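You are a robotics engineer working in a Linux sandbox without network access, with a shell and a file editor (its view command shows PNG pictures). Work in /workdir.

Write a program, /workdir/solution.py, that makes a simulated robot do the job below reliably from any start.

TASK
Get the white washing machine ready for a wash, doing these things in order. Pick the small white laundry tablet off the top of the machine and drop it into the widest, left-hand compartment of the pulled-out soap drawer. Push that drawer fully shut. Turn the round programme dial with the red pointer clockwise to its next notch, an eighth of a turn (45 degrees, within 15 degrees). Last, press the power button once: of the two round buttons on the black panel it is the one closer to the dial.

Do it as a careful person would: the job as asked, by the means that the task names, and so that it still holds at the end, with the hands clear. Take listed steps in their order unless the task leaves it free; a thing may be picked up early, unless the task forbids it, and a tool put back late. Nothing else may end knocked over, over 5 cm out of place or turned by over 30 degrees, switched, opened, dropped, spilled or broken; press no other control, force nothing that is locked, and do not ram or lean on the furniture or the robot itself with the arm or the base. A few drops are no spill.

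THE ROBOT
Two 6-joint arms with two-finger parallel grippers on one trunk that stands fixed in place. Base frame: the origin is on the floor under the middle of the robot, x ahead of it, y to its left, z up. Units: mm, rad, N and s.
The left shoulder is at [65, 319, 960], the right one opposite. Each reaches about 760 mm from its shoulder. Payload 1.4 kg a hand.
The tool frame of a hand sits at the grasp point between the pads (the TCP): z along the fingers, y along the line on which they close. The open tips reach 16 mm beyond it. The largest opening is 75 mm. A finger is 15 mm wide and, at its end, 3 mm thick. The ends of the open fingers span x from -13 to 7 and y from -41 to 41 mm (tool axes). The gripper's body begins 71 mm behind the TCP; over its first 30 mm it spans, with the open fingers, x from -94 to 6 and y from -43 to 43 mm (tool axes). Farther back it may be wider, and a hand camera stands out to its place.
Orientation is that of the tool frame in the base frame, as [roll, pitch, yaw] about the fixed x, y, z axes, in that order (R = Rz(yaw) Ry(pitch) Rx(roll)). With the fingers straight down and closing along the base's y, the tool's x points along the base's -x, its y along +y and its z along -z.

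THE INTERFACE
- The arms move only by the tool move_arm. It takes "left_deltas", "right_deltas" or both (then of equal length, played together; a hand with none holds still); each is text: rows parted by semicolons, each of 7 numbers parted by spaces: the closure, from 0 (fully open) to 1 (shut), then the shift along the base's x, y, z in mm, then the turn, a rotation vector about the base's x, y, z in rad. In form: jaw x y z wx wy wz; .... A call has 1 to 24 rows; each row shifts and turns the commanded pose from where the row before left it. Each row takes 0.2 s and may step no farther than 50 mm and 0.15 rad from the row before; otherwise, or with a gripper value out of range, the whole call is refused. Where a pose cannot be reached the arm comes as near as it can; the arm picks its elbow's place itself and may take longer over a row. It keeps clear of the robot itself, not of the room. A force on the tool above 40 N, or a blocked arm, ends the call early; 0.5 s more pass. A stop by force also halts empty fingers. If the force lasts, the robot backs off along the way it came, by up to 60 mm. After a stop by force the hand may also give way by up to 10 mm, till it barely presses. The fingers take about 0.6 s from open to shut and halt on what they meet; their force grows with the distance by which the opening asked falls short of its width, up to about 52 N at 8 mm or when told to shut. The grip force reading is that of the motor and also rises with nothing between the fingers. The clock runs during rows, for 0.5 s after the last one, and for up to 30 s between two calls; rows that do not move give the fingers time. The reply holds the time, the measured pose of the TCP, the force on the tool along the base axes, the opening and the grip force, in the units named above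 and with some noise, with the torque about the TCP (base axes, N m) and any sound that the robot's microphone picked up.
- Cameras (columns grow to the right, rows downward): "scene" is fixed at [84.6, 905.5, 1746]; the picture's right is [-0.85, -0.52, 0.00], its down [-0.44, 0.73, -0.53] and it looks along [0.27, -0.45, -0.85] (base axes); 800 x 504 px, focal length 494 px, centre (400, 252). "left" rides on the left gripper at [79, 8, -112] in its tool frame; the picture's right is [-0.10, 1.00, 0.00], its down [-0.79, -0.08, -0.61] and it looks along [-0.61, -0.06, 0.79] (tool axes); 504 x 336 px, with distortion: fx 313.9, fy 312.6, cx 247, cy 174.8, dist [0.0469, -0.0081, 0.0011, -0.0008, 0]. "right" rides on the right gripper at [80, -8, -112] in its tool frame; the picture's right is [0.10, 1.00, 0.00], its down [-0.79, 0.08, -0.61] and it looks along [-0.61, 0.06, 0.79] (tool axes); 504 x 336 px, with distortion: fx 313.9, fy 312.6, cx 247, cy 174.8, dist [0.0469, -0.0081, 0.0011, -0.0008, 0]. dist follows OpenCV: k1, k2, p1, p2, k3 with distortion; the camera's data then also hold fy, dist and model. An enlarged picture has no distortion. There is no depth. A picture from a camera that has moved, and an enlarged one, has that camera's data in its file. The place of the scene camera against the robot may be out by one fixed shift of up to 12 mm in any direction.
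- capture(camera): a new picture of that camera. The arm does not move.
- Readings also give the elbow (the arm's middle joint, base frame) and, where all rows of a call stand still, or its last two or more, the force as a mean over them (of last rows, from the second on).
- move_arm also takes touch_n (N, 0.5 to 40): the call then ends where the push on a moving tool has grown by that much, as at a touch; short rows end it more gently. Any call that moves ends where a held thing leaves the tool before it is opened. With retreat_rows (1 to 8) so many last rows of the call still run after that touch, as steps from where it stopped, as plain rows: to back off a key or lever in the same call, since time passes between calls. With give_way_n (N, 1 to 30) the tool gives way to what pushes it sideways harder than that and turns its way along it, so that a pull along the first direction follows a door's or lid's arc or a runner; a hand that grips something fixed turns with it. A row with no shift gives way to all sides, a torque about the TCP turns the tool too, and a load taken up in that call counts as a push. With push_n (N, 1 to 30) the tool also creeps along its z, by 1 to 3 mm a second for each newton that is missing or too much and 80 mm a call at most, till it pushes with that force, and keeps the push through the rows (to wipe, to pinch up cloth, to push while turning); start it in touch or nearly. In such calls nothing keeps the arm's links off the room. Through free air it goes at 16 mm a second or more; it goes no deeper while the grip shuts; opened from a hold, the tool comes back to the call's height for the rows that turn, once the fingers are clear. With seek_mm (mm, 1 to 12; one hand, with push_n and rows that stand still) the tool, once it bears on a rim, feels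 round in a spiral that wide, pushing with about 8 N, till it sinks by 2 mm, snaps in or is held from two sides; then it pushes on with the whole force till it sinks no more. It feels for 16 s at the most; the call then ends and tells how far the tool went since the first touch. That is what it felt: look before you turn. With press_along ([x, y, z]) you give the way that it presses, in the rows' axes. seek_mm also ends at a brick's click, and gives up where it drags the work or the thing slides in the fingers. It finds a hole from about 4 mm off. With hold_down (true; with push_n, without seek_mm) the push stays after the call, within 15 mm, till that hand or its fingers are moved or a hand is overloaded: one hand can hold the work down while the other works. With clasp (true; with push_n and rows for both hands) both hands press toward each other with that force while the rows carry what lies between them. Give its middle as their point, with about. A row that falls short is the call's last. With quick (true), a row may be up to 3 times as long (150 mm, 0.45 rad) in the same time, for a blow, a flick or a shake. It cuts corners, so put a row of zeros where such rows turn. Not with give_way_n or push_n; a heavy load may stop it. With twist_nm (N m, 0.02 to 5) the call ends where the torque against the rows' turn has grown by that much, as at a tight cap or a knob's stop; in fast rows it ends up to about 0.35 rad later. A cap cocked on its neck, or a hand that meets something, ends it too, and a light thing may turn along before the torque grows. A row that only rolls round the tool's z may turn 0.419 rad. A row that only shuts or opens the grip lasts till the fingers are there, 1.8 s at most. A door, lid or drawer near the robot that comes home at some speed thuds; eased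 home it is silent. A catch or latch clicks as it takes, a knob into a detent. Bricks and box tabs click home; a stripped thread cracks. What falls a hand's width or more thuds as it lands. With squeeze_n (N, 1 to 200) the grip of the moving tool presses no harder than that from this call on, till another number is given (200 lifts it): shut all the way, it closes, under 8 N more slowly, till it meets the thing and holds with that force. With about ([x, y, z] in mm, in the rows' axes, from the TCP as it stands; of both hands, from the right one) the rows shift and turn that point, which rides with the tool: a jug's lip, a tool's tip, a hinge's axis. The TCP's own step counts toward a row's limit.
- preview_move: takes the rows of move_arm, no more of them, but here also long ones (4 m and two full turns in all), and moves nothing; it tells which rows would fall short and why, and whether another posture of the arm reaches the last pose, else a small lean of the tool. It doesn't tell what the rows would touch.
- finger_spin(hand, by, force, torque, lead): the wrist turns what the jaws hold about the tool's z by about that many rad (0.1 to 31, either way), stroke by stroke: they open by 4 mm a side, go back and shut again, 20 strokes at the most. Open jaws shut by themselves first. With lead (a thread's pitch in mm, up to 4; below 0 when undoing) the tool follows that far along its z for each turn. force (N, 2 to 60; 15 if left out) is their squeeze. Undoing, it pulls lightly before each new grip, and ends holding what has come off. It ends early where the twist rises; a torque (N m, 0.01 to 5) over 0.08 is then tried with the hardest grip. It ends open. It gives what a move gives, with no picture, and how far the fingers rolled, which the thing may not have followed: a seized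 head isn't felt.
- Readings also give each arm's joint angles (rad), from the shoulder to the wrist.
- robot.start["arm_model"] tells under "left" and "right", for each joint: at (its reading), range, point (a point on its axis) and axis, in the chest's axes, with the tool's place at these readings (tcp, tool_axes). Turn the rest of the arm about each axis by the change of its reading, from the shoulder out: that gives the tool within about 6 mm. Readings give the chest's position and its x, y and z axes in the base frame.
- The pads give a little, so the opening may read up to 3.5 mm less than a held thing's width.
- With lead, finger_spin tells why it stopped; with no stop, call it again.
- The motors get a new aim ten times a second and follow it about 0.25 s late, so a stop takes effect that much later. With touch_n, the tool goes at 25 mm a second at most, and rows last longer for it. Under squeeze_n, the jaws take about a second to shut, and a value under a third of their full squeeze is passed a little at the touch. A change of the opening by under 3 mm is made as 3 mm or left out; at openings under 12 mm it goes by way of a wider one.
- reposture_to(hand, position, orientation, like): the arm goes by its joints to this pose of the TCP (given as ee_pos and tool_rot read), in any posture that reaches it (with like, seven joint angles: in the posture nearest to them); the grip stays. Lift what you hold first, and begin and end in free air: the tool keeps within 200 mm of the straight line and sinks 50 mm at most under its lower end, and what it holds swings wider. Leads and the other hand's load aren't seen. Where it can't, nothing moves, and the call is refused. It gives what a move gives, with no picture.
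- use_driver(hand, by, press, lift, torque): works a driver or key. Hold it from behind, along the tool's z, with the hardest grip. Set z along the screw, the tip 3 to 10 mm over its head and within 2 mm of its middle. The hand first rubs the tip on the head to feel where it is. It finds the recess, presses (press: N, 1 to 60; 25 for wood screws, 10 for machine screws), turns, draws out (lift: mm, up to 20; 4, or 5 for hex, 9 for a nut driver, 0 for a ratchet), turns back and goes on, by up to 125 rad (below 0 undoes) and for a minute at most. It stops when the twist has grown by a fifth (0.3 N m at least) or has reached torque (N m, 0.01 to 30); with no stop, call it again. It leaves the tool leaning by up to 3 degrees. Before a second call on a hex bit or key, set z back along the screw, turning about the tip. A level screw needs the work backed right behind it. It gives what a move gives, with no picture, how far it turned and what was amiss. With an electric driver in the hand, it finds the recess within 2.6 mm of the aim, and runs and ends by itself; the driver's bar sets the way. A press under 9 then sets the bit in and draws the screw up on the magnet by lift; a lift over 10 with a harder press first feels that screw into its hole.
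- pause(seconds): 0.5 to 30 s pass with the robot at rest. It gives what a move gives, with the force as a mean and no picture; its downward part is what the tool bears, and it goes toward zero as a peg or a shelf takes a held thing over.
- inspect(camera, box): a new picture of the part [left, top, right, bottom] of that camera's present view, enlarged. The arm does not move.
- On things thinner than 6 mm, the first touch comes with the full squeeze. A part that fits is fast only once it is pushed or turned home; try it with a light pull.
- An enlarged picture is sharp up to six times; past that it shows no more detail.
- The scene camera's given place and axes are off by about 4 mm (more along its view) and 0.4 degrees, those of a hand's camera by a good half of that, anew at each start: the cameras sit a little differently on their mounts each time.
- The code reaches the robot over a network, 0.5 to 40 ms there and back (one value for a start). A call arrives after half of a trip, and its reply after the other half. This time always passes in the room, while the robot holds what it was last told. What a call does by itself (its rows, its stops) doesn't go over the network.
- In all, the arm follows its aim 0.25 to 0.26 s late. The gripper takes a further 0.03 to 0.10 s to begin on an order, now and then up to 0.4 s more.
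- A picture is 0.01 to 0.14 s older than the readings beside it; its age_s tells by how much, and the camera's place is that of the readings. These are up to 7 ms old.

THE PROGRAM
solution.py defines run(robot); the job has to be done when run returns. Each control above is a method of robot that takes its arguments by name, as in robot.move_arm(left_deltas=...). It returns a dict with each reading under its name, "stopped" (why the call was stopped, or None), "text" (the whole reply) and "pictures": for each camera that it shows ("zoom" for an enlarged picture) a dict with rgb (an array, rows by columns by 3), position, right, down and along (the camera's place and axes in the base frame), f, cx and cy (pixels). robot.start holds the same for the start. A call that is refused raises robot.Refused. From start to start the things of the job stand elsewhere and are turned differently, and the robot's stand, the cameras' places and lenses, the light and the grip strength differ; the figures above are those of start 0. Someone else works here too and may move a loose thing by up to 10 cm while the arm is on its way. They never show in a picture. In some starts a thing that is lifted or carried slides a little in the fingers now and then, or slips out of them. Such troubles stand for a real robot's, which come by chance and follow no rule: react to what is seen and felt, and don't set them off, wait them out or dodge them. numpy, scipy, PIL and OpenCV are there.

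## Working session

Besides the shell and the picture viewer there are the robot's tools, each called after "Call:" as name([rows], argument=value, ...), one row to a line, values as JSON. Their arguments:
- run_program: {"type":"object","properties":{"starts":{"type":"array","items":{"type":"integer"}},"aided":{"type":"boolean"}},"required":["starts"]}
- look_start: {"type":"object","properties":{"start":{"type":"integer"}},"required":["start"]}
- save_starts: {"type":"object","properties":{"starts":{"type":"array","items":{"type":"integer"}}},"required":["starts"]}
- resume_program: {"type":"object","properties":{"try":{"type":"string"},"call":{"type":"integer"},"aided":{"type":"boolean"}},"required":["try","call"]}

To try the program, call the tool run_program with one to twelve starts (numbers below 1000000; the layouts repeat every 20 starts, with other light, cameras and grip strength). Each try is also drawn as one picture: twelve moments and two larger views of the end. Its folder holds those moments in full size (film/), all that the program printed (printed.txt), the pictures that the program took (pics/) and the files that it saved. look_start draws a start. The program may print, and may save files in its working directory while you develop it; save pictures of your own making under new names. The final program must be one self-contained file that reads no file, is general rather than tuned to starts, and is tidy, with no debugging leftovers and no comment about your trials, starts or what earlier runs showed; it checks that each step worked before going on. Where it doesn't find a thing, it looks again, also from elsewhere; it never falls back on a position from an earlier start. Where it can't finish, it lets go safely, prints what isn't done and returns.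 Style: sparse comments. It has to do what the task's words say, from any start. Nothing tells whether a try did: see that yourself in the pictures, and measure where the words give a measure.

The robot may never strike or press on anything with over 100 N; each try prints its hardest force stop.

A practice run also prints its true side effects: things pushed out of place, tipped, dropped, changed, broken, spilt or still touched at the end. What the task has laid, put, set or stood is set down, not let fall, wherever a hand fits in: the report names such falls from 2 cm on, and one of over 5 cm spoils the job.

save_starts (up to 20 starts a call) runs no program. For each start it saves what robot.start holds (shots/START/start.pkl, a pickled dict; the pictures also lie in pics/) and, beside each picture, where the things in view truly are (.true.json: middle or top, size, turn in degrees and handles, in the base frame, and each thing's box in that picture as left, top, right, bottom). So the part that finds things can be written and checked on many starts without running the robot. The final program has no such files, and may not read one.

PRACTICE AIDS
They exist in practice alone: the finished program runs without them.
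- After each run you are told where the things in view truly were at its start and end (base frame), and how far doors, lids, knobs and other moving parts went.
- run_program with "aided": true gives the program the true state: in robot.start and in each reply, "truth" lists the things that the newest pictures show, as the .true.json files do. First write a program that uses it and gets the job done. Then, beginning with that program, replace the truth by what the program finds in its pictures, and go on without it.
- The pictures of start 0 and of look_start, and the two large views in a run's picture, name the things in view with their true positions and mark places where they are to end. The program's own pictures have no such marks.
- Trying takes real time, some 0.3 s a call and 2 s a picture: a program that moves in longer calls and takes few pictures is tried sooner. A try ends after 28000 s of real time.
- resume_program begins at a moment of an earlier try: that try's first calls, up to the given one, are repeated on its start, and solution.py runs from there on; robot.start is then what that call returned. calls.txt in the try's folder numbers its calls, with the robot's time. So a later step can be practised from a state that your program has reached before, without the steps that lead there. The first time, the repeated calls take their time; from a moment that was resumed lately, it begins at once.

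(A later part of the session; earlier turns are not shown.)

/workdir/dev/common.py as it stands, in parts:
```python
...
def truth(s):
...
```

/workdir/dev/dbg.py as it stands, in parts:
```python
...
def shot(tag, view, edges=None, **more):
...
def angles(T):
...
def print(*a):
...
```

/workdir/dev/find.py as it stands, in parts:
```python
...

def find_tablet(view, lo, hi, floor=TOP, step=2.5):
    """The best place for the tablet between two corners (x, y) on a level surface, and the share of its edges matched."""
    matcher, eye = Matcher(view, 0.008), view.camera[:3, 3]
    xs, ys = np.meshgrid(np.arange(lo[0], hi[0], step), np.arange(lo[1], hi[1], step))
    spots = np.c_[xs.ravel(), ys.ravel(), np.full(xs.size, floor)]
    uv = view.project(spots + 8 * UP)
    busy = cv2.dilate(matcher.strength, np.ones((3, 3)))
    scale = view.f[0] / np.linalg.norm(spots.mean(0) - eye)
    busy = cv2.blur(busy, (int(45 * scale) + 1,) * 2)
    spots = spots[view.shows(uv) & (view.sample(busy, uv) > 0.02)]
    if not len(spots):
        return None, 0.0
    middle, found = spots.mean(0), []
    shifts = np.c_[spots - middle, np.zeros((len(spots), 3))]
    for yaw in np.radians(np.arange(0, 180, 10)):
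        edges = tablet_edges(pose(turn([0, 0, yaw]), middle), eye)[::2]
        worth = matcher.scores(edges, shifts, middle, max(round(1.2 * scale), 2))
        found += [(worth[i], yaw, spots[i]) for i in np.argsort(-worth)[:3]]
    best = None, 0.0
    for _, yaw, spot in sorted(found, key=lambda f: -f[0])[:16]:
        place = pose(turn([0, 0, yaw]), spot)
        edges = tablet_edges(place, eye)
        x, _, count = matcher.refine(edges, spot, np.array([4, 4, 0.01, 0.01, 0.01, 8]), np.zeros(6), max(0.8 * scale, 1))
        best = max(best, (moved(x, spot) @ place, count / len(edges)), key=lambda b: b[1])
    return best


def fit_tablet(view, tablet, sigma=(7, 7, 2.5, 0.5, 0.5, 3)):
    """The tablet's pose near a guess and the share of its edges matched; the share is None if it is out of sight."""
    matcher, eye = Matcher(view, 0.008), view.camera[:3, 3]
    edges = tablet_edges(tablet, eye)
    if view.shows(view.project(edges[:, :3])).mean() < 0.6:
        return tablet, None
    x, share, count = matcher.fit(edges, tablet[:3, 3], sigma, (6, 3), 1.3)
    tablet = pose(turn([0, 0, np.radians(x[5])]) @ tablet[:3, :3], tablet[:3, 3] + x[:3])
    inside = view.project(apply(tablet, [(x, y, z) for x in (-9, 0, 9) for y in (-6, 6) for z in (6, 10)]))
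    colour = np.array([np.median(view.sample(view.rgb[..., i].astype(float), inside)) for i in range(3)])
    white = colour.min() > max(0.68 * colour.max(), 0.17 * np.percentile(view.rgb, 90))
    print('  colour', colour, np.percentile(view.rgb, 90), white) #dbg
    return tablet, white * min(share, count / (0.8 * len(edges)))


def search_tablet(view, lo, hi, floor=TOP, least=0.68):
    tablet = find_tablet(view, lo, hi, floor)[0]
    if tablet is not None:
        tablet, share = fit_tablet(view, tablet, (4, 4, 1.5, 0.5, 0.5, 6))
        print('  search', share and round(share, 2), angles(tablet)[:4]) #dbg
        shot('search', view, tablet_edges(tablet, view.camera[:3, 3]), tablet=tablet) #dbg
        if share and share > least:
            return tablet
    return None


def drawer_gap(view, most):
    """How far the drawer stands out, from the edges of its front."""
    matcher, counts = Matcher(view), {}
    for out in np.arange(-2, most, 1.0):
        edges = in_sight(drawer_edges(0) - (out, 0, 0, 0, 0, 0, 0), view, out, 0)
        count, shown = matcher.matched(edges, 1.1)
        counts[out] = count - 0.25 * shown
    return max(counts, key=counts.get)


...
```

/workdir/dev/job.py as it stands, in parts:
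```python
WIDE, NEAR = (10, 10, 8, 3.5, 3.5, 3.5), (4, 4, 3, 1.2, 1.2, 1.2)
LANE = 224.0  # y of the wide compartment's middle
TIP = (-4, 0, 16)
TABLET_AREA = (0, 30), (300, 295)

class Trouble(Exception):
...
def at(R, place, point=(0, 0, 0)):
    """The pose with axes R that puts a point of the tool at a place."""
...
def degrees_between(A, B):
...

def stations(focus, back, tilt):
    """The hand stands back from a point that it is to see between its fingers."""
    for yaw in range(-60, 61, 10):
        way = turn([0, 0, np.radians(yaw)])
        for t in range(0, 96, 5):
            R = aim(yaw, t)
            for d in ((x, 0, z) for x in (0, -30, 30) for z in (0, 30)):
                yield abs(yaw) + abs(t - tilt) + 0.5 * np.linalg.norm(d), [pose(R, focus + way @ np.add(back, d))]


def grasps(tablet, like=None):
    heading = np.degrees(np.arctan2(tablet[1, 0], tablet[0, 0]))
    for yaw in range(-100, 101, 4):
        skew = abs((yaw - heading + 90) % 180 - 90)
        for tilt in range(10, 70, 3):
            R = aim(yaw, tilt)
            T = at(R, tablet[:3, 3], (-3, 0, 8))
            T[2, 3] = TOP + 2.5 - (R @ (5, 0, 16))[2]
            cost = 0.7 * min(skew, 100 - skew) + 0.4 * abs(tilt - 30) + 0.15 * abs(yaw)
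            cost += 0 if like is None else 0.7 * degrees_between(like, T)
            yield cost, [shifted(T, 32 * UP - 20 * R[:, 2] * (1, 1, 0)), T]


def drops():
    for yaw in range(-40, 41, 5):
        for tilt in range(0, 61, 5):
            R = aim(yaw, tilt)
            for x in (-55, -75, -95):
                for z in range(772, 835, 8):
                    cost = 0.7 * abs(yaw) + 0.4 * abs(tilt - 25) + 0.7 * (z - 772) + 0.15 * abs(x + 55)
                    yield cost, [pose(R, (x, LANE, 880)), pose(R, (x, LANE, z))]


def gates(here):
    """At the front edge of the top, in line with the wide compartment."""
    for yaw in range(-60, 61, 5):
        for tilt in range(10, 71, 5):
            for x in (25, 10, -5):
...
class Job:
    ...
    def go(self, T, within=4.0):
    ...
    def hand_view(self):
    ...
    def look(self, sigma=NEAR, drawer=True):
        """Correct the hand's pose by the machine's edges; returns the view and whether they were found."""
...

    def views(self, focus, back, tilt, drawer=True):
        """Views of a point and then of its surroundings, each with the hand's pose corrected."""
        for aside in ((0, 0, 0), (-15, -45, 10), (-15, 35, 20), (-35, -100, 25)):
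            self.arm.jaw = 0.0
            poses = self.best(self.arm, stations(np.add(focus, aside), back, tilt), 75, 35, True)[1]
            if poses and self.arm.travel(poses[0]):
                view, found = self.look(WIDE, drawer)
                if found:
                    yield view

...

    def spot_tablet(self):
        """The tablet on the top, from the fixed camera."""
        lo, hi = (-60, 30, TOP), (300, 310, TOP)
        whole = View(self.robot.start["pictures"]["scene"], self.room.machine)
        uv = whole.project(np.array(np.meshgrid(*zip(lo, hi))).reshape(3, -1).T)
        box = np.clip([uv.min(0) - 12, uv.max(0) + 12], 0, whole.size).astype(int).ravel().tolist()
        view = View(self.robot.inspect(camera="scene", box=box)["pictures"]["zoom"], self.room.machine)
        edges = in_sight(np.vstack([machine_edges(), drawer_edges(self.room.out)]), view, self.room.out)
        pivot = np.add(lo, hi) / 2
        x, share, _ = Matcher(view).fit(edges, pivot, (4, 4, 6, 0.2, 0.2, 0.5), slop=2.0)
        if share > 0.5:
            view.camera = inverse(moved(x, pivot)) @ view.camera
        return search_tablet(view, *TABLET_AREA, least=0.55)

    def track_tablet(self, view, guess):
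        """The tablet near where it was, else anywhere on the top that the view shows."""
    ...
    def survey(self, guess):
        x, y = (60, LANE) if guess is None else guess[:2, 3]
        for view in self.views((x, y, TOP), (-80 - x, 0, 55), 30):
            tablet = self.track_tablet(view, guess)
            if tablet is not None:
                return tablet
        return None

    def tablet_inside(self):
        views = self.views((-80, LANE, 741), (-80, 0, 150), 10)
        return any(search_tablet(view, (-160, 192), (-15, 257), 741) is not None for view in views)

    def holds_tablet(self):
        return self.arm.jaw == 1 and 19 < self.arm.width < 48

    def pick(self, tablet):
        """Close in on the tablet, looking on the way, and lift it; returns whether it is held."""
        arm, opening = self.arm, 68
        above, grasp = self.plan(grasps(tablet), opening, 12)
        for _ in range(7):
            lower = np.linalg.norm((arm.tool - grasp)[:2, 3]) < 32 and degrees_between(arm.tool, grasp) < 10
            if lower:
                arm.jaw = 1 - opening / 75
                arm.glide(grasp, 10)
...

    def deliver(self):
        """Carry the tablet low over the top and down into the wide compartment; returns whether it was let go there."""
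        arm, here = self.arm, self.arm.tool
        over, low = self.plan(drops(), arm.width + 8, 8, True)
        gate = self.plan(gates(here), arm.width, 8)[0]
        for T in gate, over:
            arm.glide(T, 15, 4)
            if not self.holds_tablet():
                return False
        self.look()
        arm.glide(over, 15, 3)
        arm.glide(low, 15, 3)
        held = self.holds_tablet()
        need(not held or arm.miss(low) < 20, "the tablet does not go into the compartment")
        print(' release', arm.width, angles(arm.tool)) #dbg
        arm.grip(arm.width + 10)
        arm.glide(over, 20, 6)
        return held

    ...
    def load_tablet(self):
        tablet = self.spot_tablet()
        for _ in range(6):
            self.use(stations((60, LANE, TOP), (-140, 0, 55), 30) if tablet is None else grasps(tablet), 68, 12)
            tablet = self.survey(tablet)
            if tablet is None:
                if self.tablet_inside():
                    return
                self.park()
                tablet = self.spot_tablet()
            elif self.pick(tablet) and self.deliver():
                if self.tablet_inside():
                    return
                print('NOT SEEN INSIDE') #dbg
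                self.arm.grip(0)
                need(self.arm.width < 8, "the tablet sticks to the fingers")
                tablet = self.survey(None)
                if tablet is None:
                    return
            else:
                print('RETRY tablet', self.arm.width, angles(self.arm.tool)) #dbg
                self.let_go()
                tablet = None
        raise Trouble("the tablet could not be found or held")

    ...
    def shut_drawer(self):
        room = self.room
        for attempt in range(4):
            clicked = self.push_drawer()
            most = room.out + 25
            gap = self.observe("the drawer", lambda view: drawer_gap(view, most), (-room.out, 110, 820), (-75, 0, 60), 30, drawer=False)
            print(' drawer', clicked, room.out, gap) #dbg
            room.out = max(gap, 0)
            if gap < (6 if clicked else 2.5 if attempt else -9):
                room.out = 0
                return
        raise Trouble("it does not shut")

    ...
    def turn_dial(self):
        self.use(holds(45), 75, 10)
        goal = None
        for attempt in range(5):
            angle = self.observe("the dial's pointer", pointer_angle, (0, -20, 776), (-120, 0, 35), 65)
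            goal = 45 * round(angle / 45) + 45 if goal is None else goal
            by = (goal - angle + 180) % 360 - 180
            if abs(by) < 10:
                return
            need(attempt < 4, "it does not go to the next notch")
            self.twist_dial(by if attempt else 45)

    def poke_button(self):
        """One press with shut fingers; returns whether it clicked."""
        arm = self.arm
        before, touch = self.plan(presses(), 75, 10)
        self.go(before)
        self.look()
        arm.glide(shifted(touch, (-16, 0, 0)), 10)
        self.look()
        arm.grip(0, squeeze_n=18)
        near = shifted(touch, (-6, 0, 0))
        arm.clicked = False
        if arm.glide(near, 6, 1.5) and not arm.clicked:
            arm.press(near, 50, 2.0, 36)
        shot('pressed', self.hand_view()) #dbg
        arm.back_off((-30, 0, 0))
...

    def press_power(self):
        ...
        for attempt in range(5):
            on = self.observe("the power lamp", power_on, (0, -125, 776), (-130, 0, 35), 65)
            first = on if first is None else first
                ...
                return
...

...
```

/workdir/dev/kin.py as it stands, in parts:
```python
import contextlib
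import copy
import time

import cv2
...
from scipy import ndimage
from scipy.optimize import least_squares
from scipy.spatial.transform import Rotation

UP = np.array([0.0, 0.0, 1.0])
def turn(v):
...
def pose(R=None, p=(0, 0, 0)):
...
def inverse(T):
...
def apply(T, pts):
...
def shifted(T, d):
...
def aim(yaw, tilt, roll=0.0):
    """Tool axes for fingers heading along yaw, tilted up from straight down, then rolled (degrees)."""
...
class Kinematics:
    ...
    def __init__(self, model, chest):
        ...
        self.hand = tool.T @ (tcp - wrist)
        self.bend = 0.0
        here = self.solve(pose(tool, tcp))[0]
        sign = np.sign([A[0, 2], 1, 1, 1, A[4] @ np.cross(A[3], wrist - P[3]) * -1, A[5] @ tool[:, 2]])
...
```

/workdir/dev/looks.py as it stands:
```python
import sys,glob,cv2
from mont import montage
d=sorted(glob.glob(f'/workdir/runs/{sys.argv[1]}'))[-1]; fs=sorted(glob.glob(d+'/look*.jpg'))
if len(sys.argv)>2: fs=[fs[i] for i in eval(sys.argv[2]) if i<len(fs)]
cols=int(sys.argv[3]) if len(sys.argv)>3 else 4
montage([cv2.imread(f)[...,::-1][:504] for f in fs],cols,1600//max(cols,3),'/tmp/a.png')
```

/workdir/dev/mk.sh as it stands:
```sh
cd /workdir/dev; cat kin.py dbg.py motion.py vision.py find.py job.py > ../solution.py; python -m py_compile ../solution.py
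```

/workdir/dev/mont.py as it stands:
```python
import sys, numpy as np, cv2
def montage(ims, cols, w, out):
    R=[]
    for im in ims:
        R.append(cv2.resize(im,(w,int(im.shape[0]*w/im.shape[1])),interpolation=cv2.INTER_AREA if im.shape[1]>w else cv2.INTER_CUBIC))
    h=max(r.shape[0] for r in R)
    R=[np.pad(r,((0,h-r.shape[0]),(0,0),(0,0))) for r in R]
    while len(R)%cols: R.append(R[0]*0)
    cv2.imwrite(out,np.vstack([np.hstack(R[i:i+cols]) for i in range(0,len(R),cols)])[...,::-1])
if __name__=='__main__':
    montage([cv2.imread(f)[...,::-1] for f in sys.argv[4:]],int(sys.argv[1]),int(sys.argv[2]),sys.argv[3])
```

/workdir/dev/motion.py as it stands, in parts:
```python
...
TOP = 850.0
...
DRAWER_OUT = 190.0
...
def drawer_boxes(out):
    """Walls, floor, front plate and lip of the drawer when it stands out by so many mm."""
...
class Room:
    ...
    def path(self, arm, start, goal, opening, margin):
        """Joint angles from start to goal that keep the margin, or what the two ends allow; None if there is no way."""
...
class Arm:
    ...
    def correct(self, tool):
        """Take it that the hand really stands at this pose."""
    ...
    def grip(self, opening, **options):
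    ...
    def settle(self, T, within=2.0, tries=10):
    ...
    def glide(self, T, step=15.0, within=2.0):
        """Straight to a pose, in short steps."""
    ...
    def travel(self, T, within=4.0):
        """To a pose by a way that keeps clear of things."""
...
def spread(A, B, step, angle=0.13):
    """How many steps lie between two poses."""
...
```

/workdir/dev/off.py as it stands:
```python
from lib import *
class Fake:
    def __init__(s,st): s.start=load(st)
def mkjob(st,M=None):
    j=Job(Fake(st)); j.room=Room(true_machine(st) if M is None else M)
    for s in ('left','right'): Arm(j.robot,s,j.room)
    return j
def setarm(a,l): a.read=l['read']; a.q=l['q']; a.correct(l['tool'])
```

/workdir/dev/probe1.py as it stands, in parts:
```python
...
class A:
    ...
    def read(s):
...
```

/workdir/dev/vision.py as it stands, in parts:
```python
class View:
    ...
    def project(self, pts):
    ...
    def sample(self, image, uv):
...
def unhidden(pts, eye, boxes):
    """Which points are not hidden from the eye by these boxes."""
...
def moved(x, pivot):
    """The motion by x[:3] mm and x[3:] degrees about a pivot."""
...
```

View /tmp/a.png

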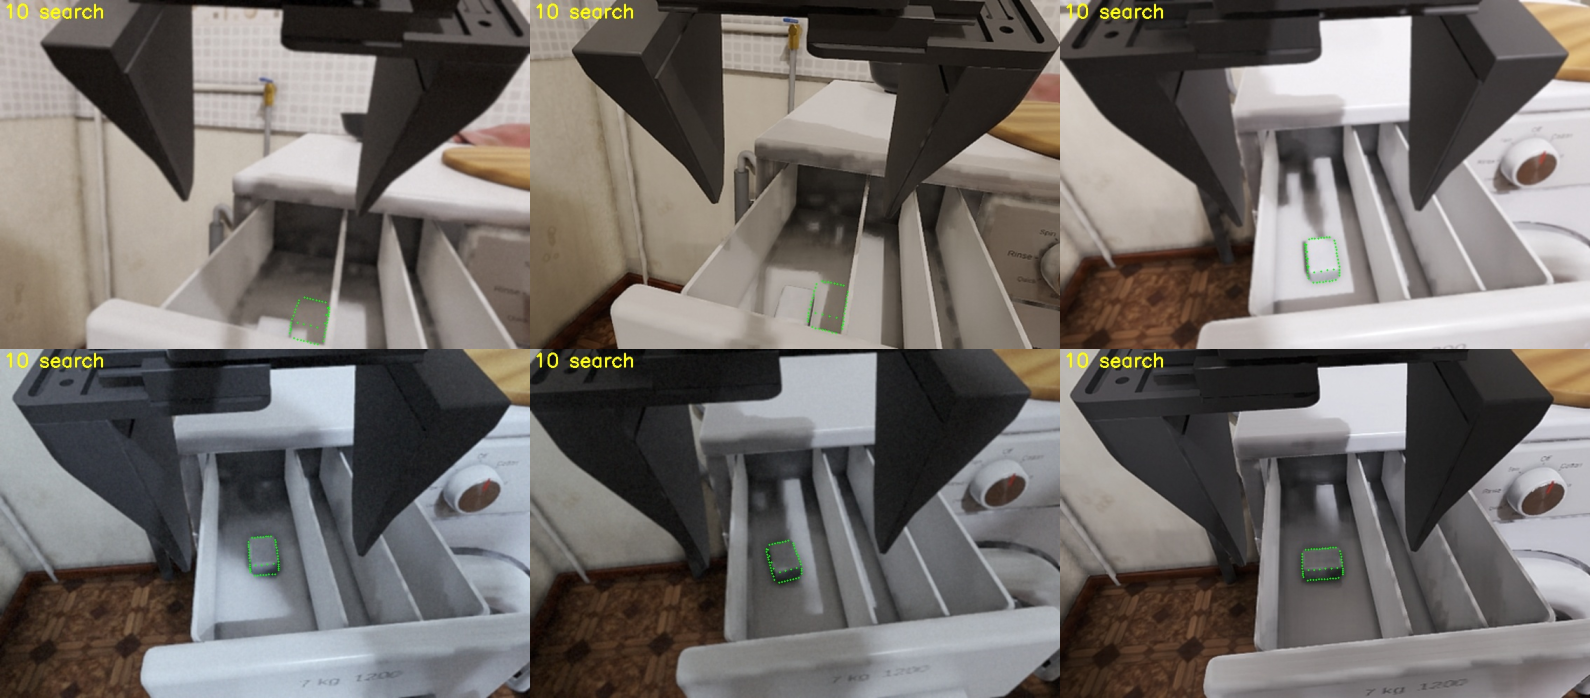

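```bash
cd /workdir/dev; sed -n 22,48p ../runs/017_start16/trace.txt | cut -c1-120; python looks.py '017_start16' '[0,2,4,8,9,10,11,13]' 4; python - <<'E'
import sys; sys.path.insert(0,'/workdir/dev')
from off import *
j=mkjob(0); print(np.degrees(j.room.arms[0].kin.low).round(), np.degrees(j.room.arms[0].kin.high).round())
E
```

```text
  look 8 0.83 77 by [ 3.3  3.  -2.7] [-0.  -0.4  1.7] at [-69.2 177.9 900.3  21.9  54.8  -0.5] 
  colour [157.7 122.6  78.6] 171.0 False
  search 0.0 [254.7  34.  849.8 139.5]
  look 10 0.83 101 by [ 2.  -0.4  2.8] [ 0.   0.3 -0.2] at [-84.2 130.  921.7  19.7  40.    0.4] 
  colour [77.9 71.6 65.8] 160.0 True
  search 0.85 [ 97.6 159.5 849.6 105.5]
 plan 34 [ 90.1 155.5 864.   28.   64.    0. ]
  look 12 0.86 39 by [-0.3 -0.  -1.2] [-0.2  0.7  0.1] at [ 73.  147.2 896.4  28.1  63.8   0.2] 
  colour [42.2 38.4 36.6] 179.0 True
  track 0.95 [105.8 158.9 849.1 105.9]
 plan 44 [ 98.1 155.4 864.   24.   64.    0. ]
  look 14 0 0 by [0. 0. 0.] [0. 0. 0.] at [ 98.2 155.2 864.7  24.   64.2   0. ] NOT FOUND
  colour [75.2 68.2 63.2] 160.0 True
  track 0.28 [109.6 146.2 851.8 106.2]
  colour [75.9 68.  62.4] 160.0 True
  search 0.51 [ 82.8 127.6 849.9  -0.6]
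RETRY tablet 68.0 [ 98.2 155.2 864.7  24.   64.2   0. ]
 use right [73. 45.]
  look 17 0.84 79 by [ 0.5  1.4 -2.5] [ 0.3 -1.1  0.3] at [-68.9 177.4 900.8  20.3  56.3   0.1] 
  colour [127.4  84.8  42.2] 178.0 False
  search 0.0 [137.   54.8 850.  149.4]
  look 19 0.82 101 by [ 0.2 -1.2  2.3] [-0.3  0.3 -0.4] at [-85.3 131.8 919.6  19.5  39.7   0.3] 
  colour [79.6 72.4 67.2] 161.0 True
  search 0.84 [ 95.6 159.2 849.8 105.5]
 plan 34 [ 88.1 155.2 864.   28.   64.    0. ]
  look 21 0.79 38 by [ 0.1 -0.2 -1.5] [-0.3  0.9 -0. ] at [ 71.3 146.7 893.   28.   62.8   0. ] 
  colour [41.5 37.7 36.9] 170.0 True
[-173.  -88.  -12.  -74.  -88. -118.] [148. 118. 161. 102.  88. 118.]
```

View /tmp/a.png

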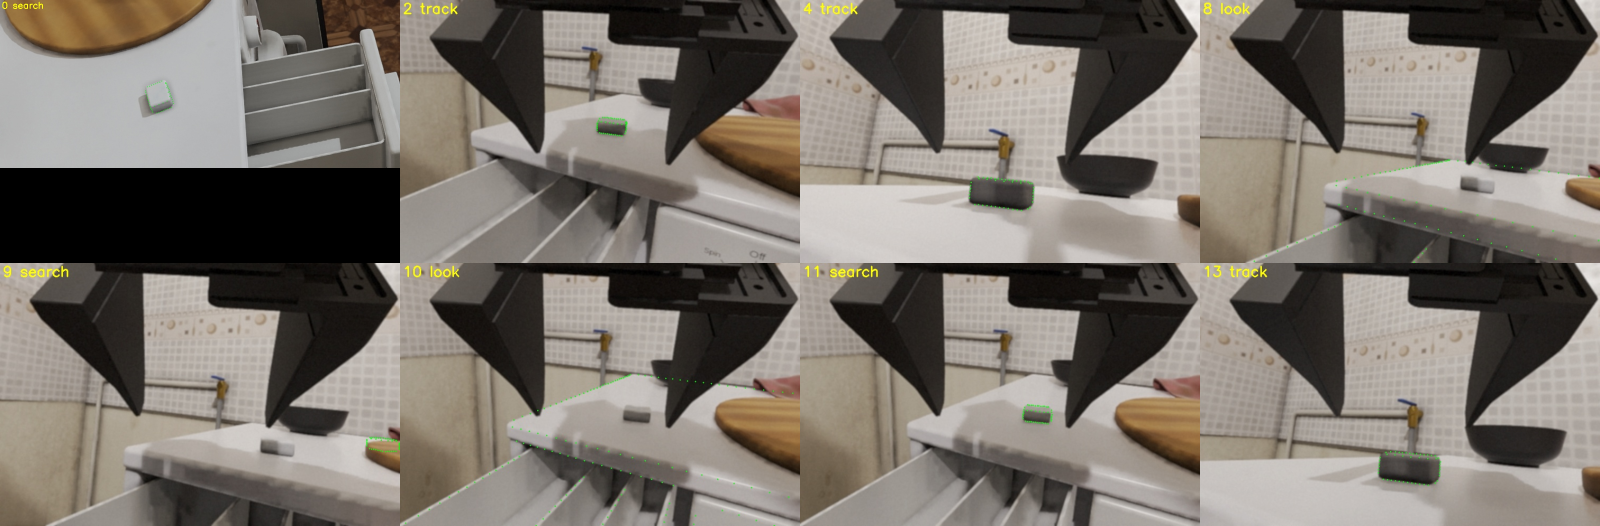

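```bash
cd /workdir/dev; python - <<'E'
import re
p='kin.py'; s=open(p).read()
s=s.replace("import copy\nimport time\n","import copy\nfrom itertools import product\n").replace("from scipy.optimize import least_squares\n","").replace("        self.bend = 0.0\n","")
open(p,'w').write(s)

p='find.py'; s=open(p).read()
s=s.replace('''def find_tablet(view''','''def colourless(view, place):
    inside = view.project(apply(place, list(product((-9, 0, 9), (-6, 6), (6, 10)))))
    colour = [np.median(view.sample(view.rgb[..., i], inside)) for i in range(3)]
    return min(colour) > 0.68 * max(colour)


def find_tablet(view''')
s=s.replace('''        best = max(best, (moved(x, spot) @ place, count / len(edges)), key=lambda b: b[1])
''','''        if colourless(view, place):
            best = max(best, (moved(x, spot) @ place, count / len(edges)), key=lambda b: b[1])
''')
a=s.index("    inside = view.project(apply(tablet, [(x, y, z)"); b=s.index("def search_tablet")
s=s[:a]+'''    return tablet, colourless(view, tablet) * min(share, count / (0.8 * len(edges)))


'''+s[b:]
s=s.replace('''def drawer_gap(''','''def tablet_in_drawer(view):
    """Whether the tablet shows through the wide compartment's opening."""
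    opening = np.zeros_like(view.free)
    rim = view.project(list(product((-160, -5), (188, 261), (814,))))
    view.free &= cv2.fillConvexPoly(opening, cv2.convexHull(rim.astype(np.int32)), 1)
    return search_tablet(view, (-160, 192), (-15, 257), 741) is not None


def drawer_gap(''')
open(p,'w').write(s)

p='job.py'; s=open(p).read()
s=s.replace('''TIP = (-4, 0, 16)
''','''TIP, EYE = (-4, 0, 16), (79, 0, -112)  # fingertips and hand camera in the tool frame
''')
a=s.index("def stations("); b=s.index("def drops(")
s=s[:a]+'''def stations(focus, back, tilt):
    """The hand stands back from a point that it is to see between its fingers."""
    for yaw, t in product(range(-60, 61, 10), range(0, 96, 5)):
        way, R = turn([0, 0, np.radians(yaw)]), aim(yaw, t)
        for d in product((0, -30, 30), (0,), (0, 30)):
            yield abs(yaw) + abs(t - tilt) + 0.5 * np.linalg.norm(d), [pose(R, focus + way @ np.add(back, d))]


def around(focus, back, tilt):
    """Stations for a point and then for its surroundings."""
    return [stations(np.add(focus, d), back, tilt) for d in ((0, 0, 0), (-15, -45, 10), (-15, 35, 20), (-35, -100, 25))]


def peeks(x):
    """The hand camera looks down on a place in the wide compartment, over the drawer's front."""
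    floor = np.array(list(product(x + np.arange(-45, 30, 15), (LANE - 20, LANE + 20), (746,))))
    for yaw, tilt, roll in product(range(-45, 61, 15), range(0, 61, 10), range(-90, 91, 30)):
        R = aim(yaw, tilt, roll)
        for far in (270, 320):
            eye = (x, LANE, 750) - far * R @ (-0.43, 0, 0.9)
            hidden = ~unhidden(floor, eye, drawer_boxes(DRAWER_OUT))
            yield 150 * hidden.mean() + 0.2 * abs(roll) + 0.2 * abs(yaw) + 0.05 * (far - 270), [at(R, eye, EYE)]


def grasps(tablet, like=None):
    heading = np.degrees(np.arctan2(tablet[1, 0], tablet[0, 0]))
    for yaw, tilt in product(range(-100, 101, 4), range(10, 80, 3)):
        skew, R = abs((yaw - heading + 90) % 180 - 90), aim(yaw, tilt)
        for shallow in (0, 4, 8):
            T = at(R, tablet[:3, 3], (-3, 0, 8 + shallow))
            T[2, 3] = TOP + 2.5 - (R @ (5, 0, 16))[2]
            cost = 0.7 * min(skew, 100 - skew) + 0.4 * abs(tilt - 30) + 0.15 * abs(yaw) + 3 * shallow
            cost += 0 if like is None else 0.7 * degrees_between(like, T)
            yield cost, [shifted(T, 32 * UP - 20 * R[:, 2] * (1, 1, 0)), T]


'''+s[b:]

a=s.index("    def views("); b=s.index("    def spot_tablet(")
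s=s[:a]+'''    def views(self, places, drawer=True):
        """A view from each of these places in turn, with the hand's pose corrected."""
        for choices in places:
            self.arm.jaw = 0.0
            poses = self.best(self.arm, choices, 75, 35, True)[1]
            if poses and self.arm.travel(poses[0]):
                view, found = self.look(WIDE, drawer)
                if found:
                    yield view

    def observe(self, what, measure, places, drawer=True):
        """The first answer that a measure gives in the views from these places."""
        for view in self.views(places, drawer):
            value = measure(view)
            if value is not None:
                return value
        raise Trouble(what + " cannot be seen")

'''+s[b:]
s=s.replace("self.views((x, y, TOP), (-80 - x, 0, 55), 30)","self.views(around((x, y, TOP), (-80 - x, 0, 55), 30))")
a=s.index("    def tablet_inside("); b=s.index("    def holds_tablet(")
s=s[:a]+'''    def tablet_inside(self):
        return any(map(tablet_in_drawer, self.views(map(peeks, (-80, -120, -45)))))

'''+s[b:]
s=s.replace('''(-room.out, 110, 820), (-75, 0, 60), 30, drawer=False)''','''around((-room.out, 110, 820), (-75, 0, 60), 30), False)''')
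s=s.replace('''pointer_angle, (0, -20, 776), (-120, 0, 35), 65)''','''pointer_angle, around((0, -20, 776), (-120, 0, 35), 65))''')
s=s.replace('''power_on, (0, -125, 776), (-130, 0, 35), 65)''','''power_on, around((0, -125, 776), (-130, 0, 35), 65))''')
open(p,'w').write(s)
E
cat > t11.py <<'E'
from off import *
import time
np.set_printoptions(precision=0,suppress=True,linewidth=200)
for st in (0,1,2,3,4,7,9,14,16,19):
    j=mkjob(st); room=j.room; t=truth(st)['laundry tablet']
    tab=inverse(room.machine)@pose(turn([0,0,np.radians(t['yaw'])]),np.array(t['centre'])-8*UP)
    t0=time.time(); r=[j.best(x,grasps(tab),68,12,False) for x in room.arms]; k=int(r[1][0]<r[0][0]); a=room.arms[k]
    print(st,a.side,round(r[k][0]),angles(r[k][1][1]),'%.1fs'%(time.time()-t0),end=' ')
    for x in (-80,-120,-45):
        c,P=j.best(a,peeks(x),75,35,True)
        print('|',round(c) if P else None,(angles(P[0]), apply(P[0],EYE)) if P and x==-80 else '',end=' ')
    print()
E
python t11.py
```

```text
0 left 5 [ 82. 280. 869.  16.  34.   0.] 0.5s | 0 (array([-117.,  224.,  881.,   -0.,    0.,    0.]), array([-196.,  224.,  993.])) | 31  | 0  
1 left 29 [ 16. 275. 861. -36.  76.   0.] 0.4s | 24 (array([-180.,  190.,  902.,   75.,   30.,  -30.]), array([-255.,  128.,  999.])) | 85  | 2  
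2 right 9 [ 20. 154. 867.   4.  49.   0.] 0.4s | 30 (array([-164.,  223.,  915.,  -45.,   20.,   20.]), array([-247.,  252., 1021.])) | 98  | 22  
3 left 9 [104. 247. 869.  -8.  31.   0.] 0.5s | 0 (array([-117.,  224.,  881.,   -0.,    0.,    0.]), array([-196.,  224.,  993.])) | 38  | 0  
4 right 62 [150. 164. 866.  28.  52.   0.] 0.6s | 32 (array([-161.,  201.,  915.,  -30.,   20.,   20.]), array([-248.,  207., 1021.])) | 96  | 14  
7 left 28 [ 97. 267. 863.  16.  70.   0.] 0.4s | 0 (array([-139.,  224.,  873.,   -0.,   10.,    0.]), array([-237.,  224.,  969.])) | 85  | 2  
9 left 30 [120. 229. 866.   8.  55.   0.] 0.5s | 0 (array([-139.,  224.,  873.,   -0.,   10.,    0.]), array([-237.,  224.,  969.])) | 63  | 0  
14 left 8 [126. 188. 869.  48.  31.   0.] 0.5s | 0 (array([-117.,  224.,  881.,   -0.,    0.,    0.]), array([-196.,  224.,  993.])) | 27  | 0  
16 right 48 [ 96. 156. 864.  28.  64.   0.] 0.5s | 62 (array([-175.,  177.,  902.,  -30.,   30.,   30.]), array([-271.,  168.,  999.])) | 104  | 25  
19 left 45 [ 56. 194. 864.  -0.  64.   0.] 0.5s | 24 (array([-180.,  190.,  902.,   75.,   30.,  -30.]), array([-255.,  128.,  999.])) | 85  | 2  
```

```bash
cd /workdir/dev; python - <<'E'
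p='job.py'; s=open(p).read()
s=s.replace("0.4 * abs(tilt - 30) + 0.15 * abs(yaw) + 3 * shallow","0.4 * abs(tilt - 30) + 1.5 * max(tilt - 64, 0) + 0.15 * abs(yaw) + 3 * shallow")
a=s.index("    def pick("); b=s.index("    def deliver(")
s=s[:a]+'''    def level(self, tablet):
        """The tablet lies on the top, so an error in its height is the hand's."""
        self.arm.correct(shifted(self.arm.tool, (TOP - tablet[2, 3]) * UP))
        return shifted(tablet, (TOP - tablet[2, 3]) * UP)

    def hover(self, tablet):
        """Stand above the tablet, following it if it has moved; returns its pose and the grasp, or None."""
        arm, grasp = self.arm, None
        for _ in range(5):
            poses = self.best(arm, grasps(tablet, grasp), OPENING, 12, False)[1]
            if poses is None:
                return None
            above, grasp = poses
            print(' hover', angles(grasp)) #dbg
            self.go(above)
            seen = self.track_tablet(self.look()[0], tablet)
            if seen is None:
                return None
            seen = self.level(seen)
            off, tablet = seen[:3, 3] - tablet[:3, 3], seen
            poses = self.best(arm, grasps(tablet, grasp), OPENING, 12, False)[1]
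            if poses and spread(poses[1], grasp, 15, 0.17) < 1:
                return tablet, poses[1]
            if poses is None and np.linalg.norm(off) < 12:
                return tablet, shifted(grasp, off)
        return None

    def pick(self, tablet):
        """Close in on the tablet, looking on the way, and lift it a little; returns whether it is held."""
        arm, found = self.arm, self.hover(tablet)
        if found is None:
            return False
        tablet, grasp = found
        arm.jaw = 1 - OPENING / 75
        arm.glide(grasp, 10)
        if apply(arm.tool, EYE)[2] > TOP + 8:
            seen, share = fit_tablet(self.look()[0], tablet)
            print('  low', share and round(share, 2), angles(seen)[:4], seen[:3, 3] - tablet[:3, 3]) #dbg
            if share and share > 0.62:
                arm.settle(shifted(grasp, self.level(seen)[:3, 3] - tablet[:3, 3]), 2.5)
        arm.grip(0, squeeze_n=18)
        print(' width', arm.width, angles(arm.tool)) #dbg
        shot('held', self.hand_view()) #dbg
        if self.holds_tablet():
            arm.glide(shifted(arm.tool, max(17, TOP - apply(arm.tool, EYE)[2]) * UP), 9, 3)
        return self.holds_tablet()

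'''+s[b:]
s=s.replace('''LANE = 224.0''','''OPENING = 68
LANE = 224.0''').replace("grasps(tablet), 68, 12)","grasps(tablet), OPENING, 12)")
s=s.replace("near = shifted(touch, (-6, 0, 0))","near = shifted(touch, (-10, 0, 0))").replace("arm.glide(shifted(touch, (-16, 0, 0)), 10)","arm.glide(shifted(touch, (-18, 0, 0)), 10)")
s=s.replace("stations((60, LANE, TOP), (-140, 0, 55), 30) if tablet is None","stations((60, LANE, TOP), (-140, 0, 55), 30) if tablet is None")
open(p,'w').write(s)
E
sh mk.sh; python t11.py | cut -c1-70
```

```text
0 left 5 [ 82. 280. 869.  16.  34.   0.] 0.5s | 0 (array([-117.,  224.
1 left 30 [ 15. 273. 864. -24.  64.   0.] 0.4s | 24 (array([-180.,  19
2 right 9 [ 20. 154. 867.   4.  49.   0.] 0.5s | 30 (array([-164.,  22
3 left 9 [104. 247. 869.  -8.  31.   0.] 0.5s | 0 (array([-117.,  224.
4 right 62 [150. 164. 866.  28.  52.   0.] 0.6s | 32 (array([-161.,  2
7 left 28 [ 97. 267. 864.  12.  64.   0.] 0.4s | 0 (array([-139.,  224
9 left 30 [120. 229. 866.   8.  55.   0.] 0.4s | 0 (array([-139.,  224
14 left 8 [126. 188. 869.  48.  31.   0.] 0.5s | 0 (array([-117.,  224
16 right 48 [ 96. 156. 864.  28.  64.   0.] 0.5s | 62 (array([-175.,  
19 left 45 [ 56. 194. 864.  -0.  64.   0.] 0.5s | 24 (array([-180.,  1
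```

Call:
run_program(starts=[7,9,16,19,22,24], aided=true)

```text
start 7: the program ran to its end; ended at 136 s after 113 calls; force stops 0; side effects: none; picture: runs/018_start7/film.png
truly, at the start (base frame, mm): laundry tablet middle [778.0, 429.0, 858.0], turned -77.0 degrees; washing machine soap drawer inside top [587.0, 384.0, 741.0], turned -90.0 degrees; washing machine soap drawer middle [564.0, 341.0, 770.0], slid to 190.0 (shut 0.0, open 200.0); washing machine program dial middle [663.0, 160.0, 776.0], turned to 0.0 degrees (shut 0.0, open 315.0); washing machine power button middle [671.0, 5.0, 760.0], slid to -0.0 (shut 0.0, open 2.0); kettle switch middle [672.0, -451.0, 837.0], turned to -0.0 degrees (shut 0.0, open 14.0); electric kettle middle [737.0, -440.0, 931.0], turned -170.0 degrees
truly, at the end (base frame, mm): washing machine soap drawer middle [754.0, 341.0, 770.0], slid to 0.0 (shut 0.0, open 200.0); washing machine program dial middle [663.0, 160.0, 776.0], turned to 45.1 degrees (shut 0.0, open 315.0); washing machine power button middle [671.0, 5.0, 760.0], slid to -0.0 (shut 0.0, open 2.0); kettle switch middle [672.0, -451.0, 837.0], turned to -0.0 degrees (shut 0.0, open 14.0); washing machine start button middle [671.0, -100.0, 760.0], slid to -0.0 (shut 0.0, open 2.0); electric kettle middle [737.0, -440.0, 931.0], turned -170.0 degrees
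truly, parts that move: washing machine soap drawer slides from 0 (shut) to 200 (open) mm: 190 at the start, -0 to 190 on the way, 0 at the end; washing machine program dial turns from 0 (shut) to 315 (open) degrees: 0 at the start, 0 to 45.1 on the way, 45.1 at the end; washing machine power button slides from 0 (shut) to 2 (open) mm: -0 at the start, -0 to 1 on the way, -0 at the end; kettle switch turns from 0 (shut) to 14 (open) degrees: -0 at the start, -0 to -0 on the way, -0 at the end; washer water lever turns from 0 (shut) to 90 (open) degrees: 0 at the start, 0 to 0 on the way, 0 at the end; washing machine door turns from 0 (shut) to 130 (open) degrees: 0 at the start, 0 to 0 on the way, 0 at the end; washing machine start button slides from 0 (shut) to 2 (open) mm: -0 at the start, -0 to -0 on the way, -0 at the end
  look 3 0.58 26 by [0.  0.3 0.5] [-0.2 -0.3  0. ] at [ 76.6 260.9 898.5  11.8  64.3  -0.2] NOT FOUND
Done: tablet in the drawer, drawer shut, dial turned one notch, power button pressed.

start 9: the program ran to its end; ended at 138 s after 113 calls; force stops 0; side effects: none; picture: runs/018_start9/film.png
truly, at the start (base frame, mm): laundry tablet middle [751.0, 440.0, 858.0], turned -84.0 degrees; washing machine soap drawer inside top [537.0, 435.0, 741.0], turned -90.0 degrees; washing machine soap drawer middle [514.0, 391.0, 770.0], slid to 190.0 (shut 0.0, open 200.0); washing machine program dial middle [613.0, 210.0, 776.0], turned to 0.0 degrees (shut 0.0, open 315.0); kettle switch middle [622.0, -401.0, 837.0], turned to -0.0 degrees (shut 0.0, open 14.0); electric kettle middle [687.0, -390.0, 931.0], turned -170.0 degrees; cooking oil bottle middle [679.0, -606.0, 974.0], turned 178.0 degrees
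truly, at the end (base frame, mm): washing machine soap drawer inside top [727.0, 435.0, 741.0], turned -90.0 degrees; washing machine soap drawer middle [704.0, 391.0, 770.0], slid to 0.0 (shut 0.0, open 200.0); washing machine program dial middle [613.0, 210.0, 776.0], turned to 45.2 degrees (shut 0.0, open 315.0); washing machine power button middle [621.0, 55.0, 760.0], slid to -0.0 (shut 0.0, open 2.0); kettle switch middle [622.0, -401.0, 837.0], turned to -0.0 degrees (shut 0.0, open 14.0); electric kettle middle [687.0, -390.0, 931.0], turned -170.0 degrees; washing machine start button middle [621.0, -50.0, 760.0], slid to -0.0 (shut 0.0, open 2.0); cooking oil bottle middle [679.0, -606.0, 974.0], turned 178.0 degrees
truly, parts that move: washing machine soap drawer slides from 0 (shut) to 200 (open) mm: 190 at the start, -0 to 190 on the way, 0 at the end; washing machine program dial turns from 0 (shut) to 315 (open) degrees: 0 at the start, 0 to 45.2 on the way, 45.2 at the end; kettle switch turns from 0 (shut) to 14 (open) degrees: -0 at the start, -0 to -0 on the way, -0 at the end; washer water lever turns from 0 (shut) to 90 (open) degrees: 0 at the start, 0 to 0 on the way, 0 at the end; washing machine door turns from 0 (shut) to 130 (open) degrees: 0 at the start, 0 to 0 on the way, 0 at the end; washing machine power button slides from 0 (shut) to 2 (open) mm: -0 at the start, -0 to 0.9 on the way, -0 at the end; washing machine start button slides from 0 (shut) to 2 (open) mm: -0 at the start, -0 to -0 on the way, -0 at the end; kettle lid turns from 0 (shut) to 82 (open) degrees: -0 at the start, -0 to -0 on the way, -0 at the end
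  look 5 0.63 25 by [-0.  -0.8 -2.9] [-0.   0.3  0.1] at [116.4 228.4 864.4   8.   54.9   0. ] NOT FOUND
Done: tablet in the drawer, drawer shut, dial turned one notch, power button pressed.

start 16: the program ran to its end; ended at 153 s after 128 calls; force stops 0; side effects: none; picture: runs/018_start16/film.png
truly, at the start (base frame, mm): laundry tablet middle [775.0, -252.0, 858.0], turned -122.0 degrees; washing machine soap drawer middle [640.0, -87.0, 770.0], slid to 190.0 (shut 0.0, open 200.0); washing machine program dial middle [582.0, -285.0, 776.0], turned to 0.0 degrees (shut 0.0, open 315.0); fridge freezer door middle [357.0, 524.0, 1238.0], turned to 0.0 degrees (shut 0.0, open 112.0); washing machine start button middle [404.0, -474.0, 760.0], slid to -0.0 (shut 0.0, open 2.0); round wooden board middle [640.0, -483.0, 858.0], turned -105.0 degrees
truly, at the end (base frame, mm): laundry tablet middle [818.0, -206.0, 749.0], turned -108.0 degrees; washing machine soap drawer middle [774.0, -222.0, 770.0], slid to 0.0 (shut 0.0, open 200.0); washing machine program dial middle [582.0, -285.0, 776.0], turned to 44.4 degrees (shut 0.0, open 315.0); washing machine power button middle [478.0, -400.0, 760.0], slid to -0.0 (shut 0.0, open 2.0); washing machine start button middle [404.0, -474.0, 760.0], slid to -0.0 (shut 0.0, open 2.0); fridge freezer door middle [357.0, 524.0, 1238.0], turned to 0.0 degrees (shut 0.0, open 112.0); kettle switch middle [156.0, -724.0, 837.0], turned to -0.0 degrees (shut 0.0, open 14.0); electric kettle middle [210.0, -761.0, 931.0], turned 145.0 degrees; round wooden board middle [640.0, -483.0, 858.0], turned -105.0 degrees
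truly, parts that move: washing machine soap drawer slides from 0 (shut) to 200 (open) mm: 190 at the start, -0 to 190 on the way, 0 at the end; washing machine program dial turns from 0 (shut) to 315 (open) degrees: 0 at the start, 0 to 44.4 on the way, 44.4 at the end; fridge freezer door turns from 0 (shut) to 112 (open) degrees: 0 at the start, 0 to 0 on the way, 0 at the end; washing machine start button slides from 0 (shut) to 2 (open) mm: -0 at the start, -0 to -0 on the way, -0 at the end; washing machine door turns from 0 (shut) to 130 (open) degrees: 0 at the start, 0 to 0 on the way, 0 at the end; washing machine power button slides from 0 (shut) to 2 (open) mm: -0 at the start, -0 to 0.9 on the way, -0 at the end; kettle switch turns from 0 (shut) to 14 (open) degrees: -0 at the start, -0 to -0 on the way, -0 at the end
  look 3 0.71 31 by [ 0.  -0.6 -2.8] [-0.7  0.9 -0.1] at [ 80.7 147.6 895.9  23.8  63.   -0.1] NOT FOUND
Done: tablet in the drawer, drawer shut, dial turned one notch, power button pressed.

start 19: the program ran to its end; ended at 131 s after 103 calls; force stops 0; side effects: none; picture: runs/018_start19/film.png
truly, at the start (base frame, mm): laundry tablet middle [788.0, 304.0, 858.0], turned 118.0 degrees; washing machine soap drawer inside top [637.0, 334.0, 741.0], turned -90.0 degrees; washing machine soap drawer middle [614.0, 290.0, 770.0], slid to 190.0 (shut 0.0, open 200.0); washing machine program dial middle [713.0, 110.0, 776.0], turned to 0.0 degrees (shut 0.0, open 315.0); washing machine power button middle [721.0, -45.0, 760.0], slid to -0.0 (shut 0.0, open 2.0)
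truly, at the end (base frame, mm): washing machine soap drawer middle [804.0, 290.0, 770.0], slid to 0.0 (shut 0.0, open 200.0); washing machine program dial middle [713.0, 110.0, 776.0], turned to 45.0 degrees (shut 0.0, open 315.0); washing machine power button middle [721.0, -45.0, 760.0], slid to -0.0 (shut 0.0, open 2.0)
truly, parts that move: washing machine soap drawer slides from 0 (shut) to 200 (open) mm: 190 at the start, -0 to 190 on the way, 0 at the end; washing machine program dial turns from 0 (shut) to 315 (open) degrees: 0 at the start, 0 to 45.1 on the way, 45 at the end; washing machine power button slides from 0 (shut) to 2 (open) mm: -0 at the start, -0 to 1.5 on the way, -0 at the end; washing machine door turns from 0 (shut) to 130 (open) degrees: 0 at the start, 0 to 0 on the way, 0 at the end; washing machine start button slides from 0 (shut) to 2 (open) mm: -0 at the start, -0 to -0 on the way, -0 at the end
Done: tablet in the drawer, drawer shut, dial turned one notch, power button pressed.

start 22: the program ran to its end; ended at 150 s after 132 calls; force stops 0; side effects: none; picture: runs/018_start22/film.png
truly, at the start (base frame, mm): laundry tablet middle [683.0, -308.0, 858.0], turned -42.0 degrees; washing machine soap drawer inside top [652.0, -178.0, 741.0], turned -135.0 degrees; washing machine soap drawer middle [604.0, -193.0, 770.0], slid to 190.0 (shut 0.0, open 200.0); washing machine program dial middle [546.0, -391.0, 776.0], turned to 0.0 degrees (shut 0.0, open 315.0); washing machine power button middle [443.0, -506.0, 760.0], slid to -0.0 (shut 0.0, open 2.0); fridge freezer door middle [322.0, 418.0, 1238.0], turned to 0.0 degrees (shut 0.0, open 112.0); washing machine start button middle [368.0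, -580.0, 760.0], slid to -0.0 (shut 0.0, open 2.0); round wooden board middle [605.0, -589.0, 858.0], turned -105.0 degrees
truly, at the end (base frame, mm): laundry tablet middle [781.0, -314.0, 749.0], turned -41.0 degrees; washing machine soap drawer inside top [786.0, -313.0, 741.0], turned -135.0 degrees; washing machine soap drawer middle [739.0, -328.0, 770.0], slid to 0.0 (shut 0.0, open 200.0); washing machine program dial middle [546.0, -391.0, 776.0], turned to 44.4 degrees (shut 0.0, open 315.0); washing machine power button middle [443.0, -506.0, 760.0], slid to -0.0 (shut 0.0, open 2.0); fridge freezer door middle [322.0, 418.0, 1238.0], turned to 0.0 degrees (shut 0.0, open 112.0); kettle switch middle [121.0, -830.0, 837.0], turned to -0.0 degrees (shut 0.0, open 14.0); washing machine start button middle [368.0, -580.0, 760.0], slid to -0.0 (shut 0.0, open 2.0); electric kettle middle [175.0, -868.0, 931.0], turned 145.0 degrees
truly, parts that move: washing machine soap drawer slides from 0 (shut) to 200 (open) mm: 190 at the start, -0 to 190 on the way, 0 at the end; washing machine program dial turns from 0 (shut) to 315 (open) degrees: 0 at the start, 0 to 44.4 on the way, 44.4 at the end; washing machine power button slides from 0 (shut) to 2 (open) mm: -0 at the start, -0 to 1.5 on the way, -0 at the end; fridge freezer door turns from 0 (shut) to 112 (open) degrees: 0 at the start, 0 to 0 on the way, 0 at the end; washing machine start button slides from 0 (shut) to 2 (open) mm: -0 at the start, -0 to -0 on the way, -0 at the end; washing machine door turns from 0 (shut) to 130 (open) degrees: 0 at the start, 0 to 0 on the way, 0 at the end; kettle switch turns from 0 (shut) to 14 (open) degrees: -0 at the start, -0 to -0 on the way, -0 at the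 end
Done: tablet in the drawer, drawer shut, dial turned one notch, power button pressed.

start 24: the program ran to its end; ended at 161 s after 142 calls; force stops 1, the hardest at 40 N; side effects: none; picture: runs/018_start24/film.png
truly, at the start (base frame, mm): laundry tablet middle [748.0, -355.0, 858.0], turned 136.0 degrees; washing machine soap drawer middle [569.0, -158.0, 770.0], slid to 190.0 (shut 0.0, open 200.0); washing machine program dial middle [511.0, -355.0, 776.0], turned to 0.0 degrees (shut 0.0, open 315.0); fridge freezer door middle [286.0, 454.0, 1238.0], turned to 0.0 degrees (shut 0.0, open 112.0); washing machine start button middle [333.0, -545.0, 760.0], slid to -0.0 (shut 0.0, open 2.0); round wooden board middle [569.0, -554.0, 858.0], turned -105.0 degrees
truly, at the end (base frame, mm): laundry tablet middle [752.0, -286.0, 749.0], turned 134.0 degrees; washing machine soap drawer inside top [751.0, -277.0, 741.0], turned -135.0 degrees; washing machine soap drawer middle [703.0, -292.0, 770.0], slid to 0.0 (shut 0.0, open 200.0); washing machine program dial middle [511.0, -355.0, 776.0], turned to 45.6 degrees (shut 0.0, open 315.0); washing machine power button middle [407.0, -471.0, 760.0], slid to -0.0 (shut 0.0, open 2.0); washing machine start button middle [333.0, -545.0, 760.0], slid to -0.0 (shut 0.0, open 2.0); fridge freezer door middle [286.0, 454.0, 1238.0], turned to 0.0 degrees (shut 0.0, open 112.0); kettle switch middle [85.0, -794.0, 837.0], turned to -0.0 degrees (shut 0.0, open 14.0); electric kettle middle [139.0, -832.0, 931.0], turned 145.0 degrees; round wooden board middle [569.0, -554.0, 858.0], turned -105.0 degrees
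truly, parts that move: washing machine soap drawer slides from 0 (shut) to 200 (open) mm: 190 at the start, -0 to 190 on the way, 0 at the end; washing machine program dial turns from 0 (shut) to 315 (open) degrees: 0 at the start, 0 to 45.6 on the way, 45.6 at the end; fridge freezer door turns from 0 (shut) to 112 (open) degrees: 0 at the start, 0 to 0 on the way, 0 at the end; washing machine start button slides from 0 (shut) to 2 (open) mm: -0 at the start, -0 to -0 on the way, -0 at the end; washer water lever turns from 0 (shut) to 90 (open) degrees: 0 at the start, 0 to 0 on the way, 0 at the end; washing machine door turns from 0 (shut) to 130 (open) degrees: 0 at the start, 0 to 0 on the way, 0 at the end; washing machine power button slides from 0 (shut) to 2 (open) mm: -0 at the start, -0 to 1.1 on the way, -0 at the end; kettle switch turns from 0 (shut) to 14 (open) degrees: -0 at the start, -0 to -0 on the way, -0 at the end
  look 3 0.73 28 by [ 0.1 -1.1 -2.1] [-1.   1.9 -0.6] at [134.8 154.3 894.9  23.4  49.7  -0.1] NOT FOUND
  look 5 0.63 19 by [-0.1  0.  -0.8] [ 0.   1.9 -0.1] at [154.5 162.5 865.5  31.9  50.4   1.2] NOT FOUND
Done: tablet in the drawer, drawer shut, dial turned one notch, power button pressed.
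```

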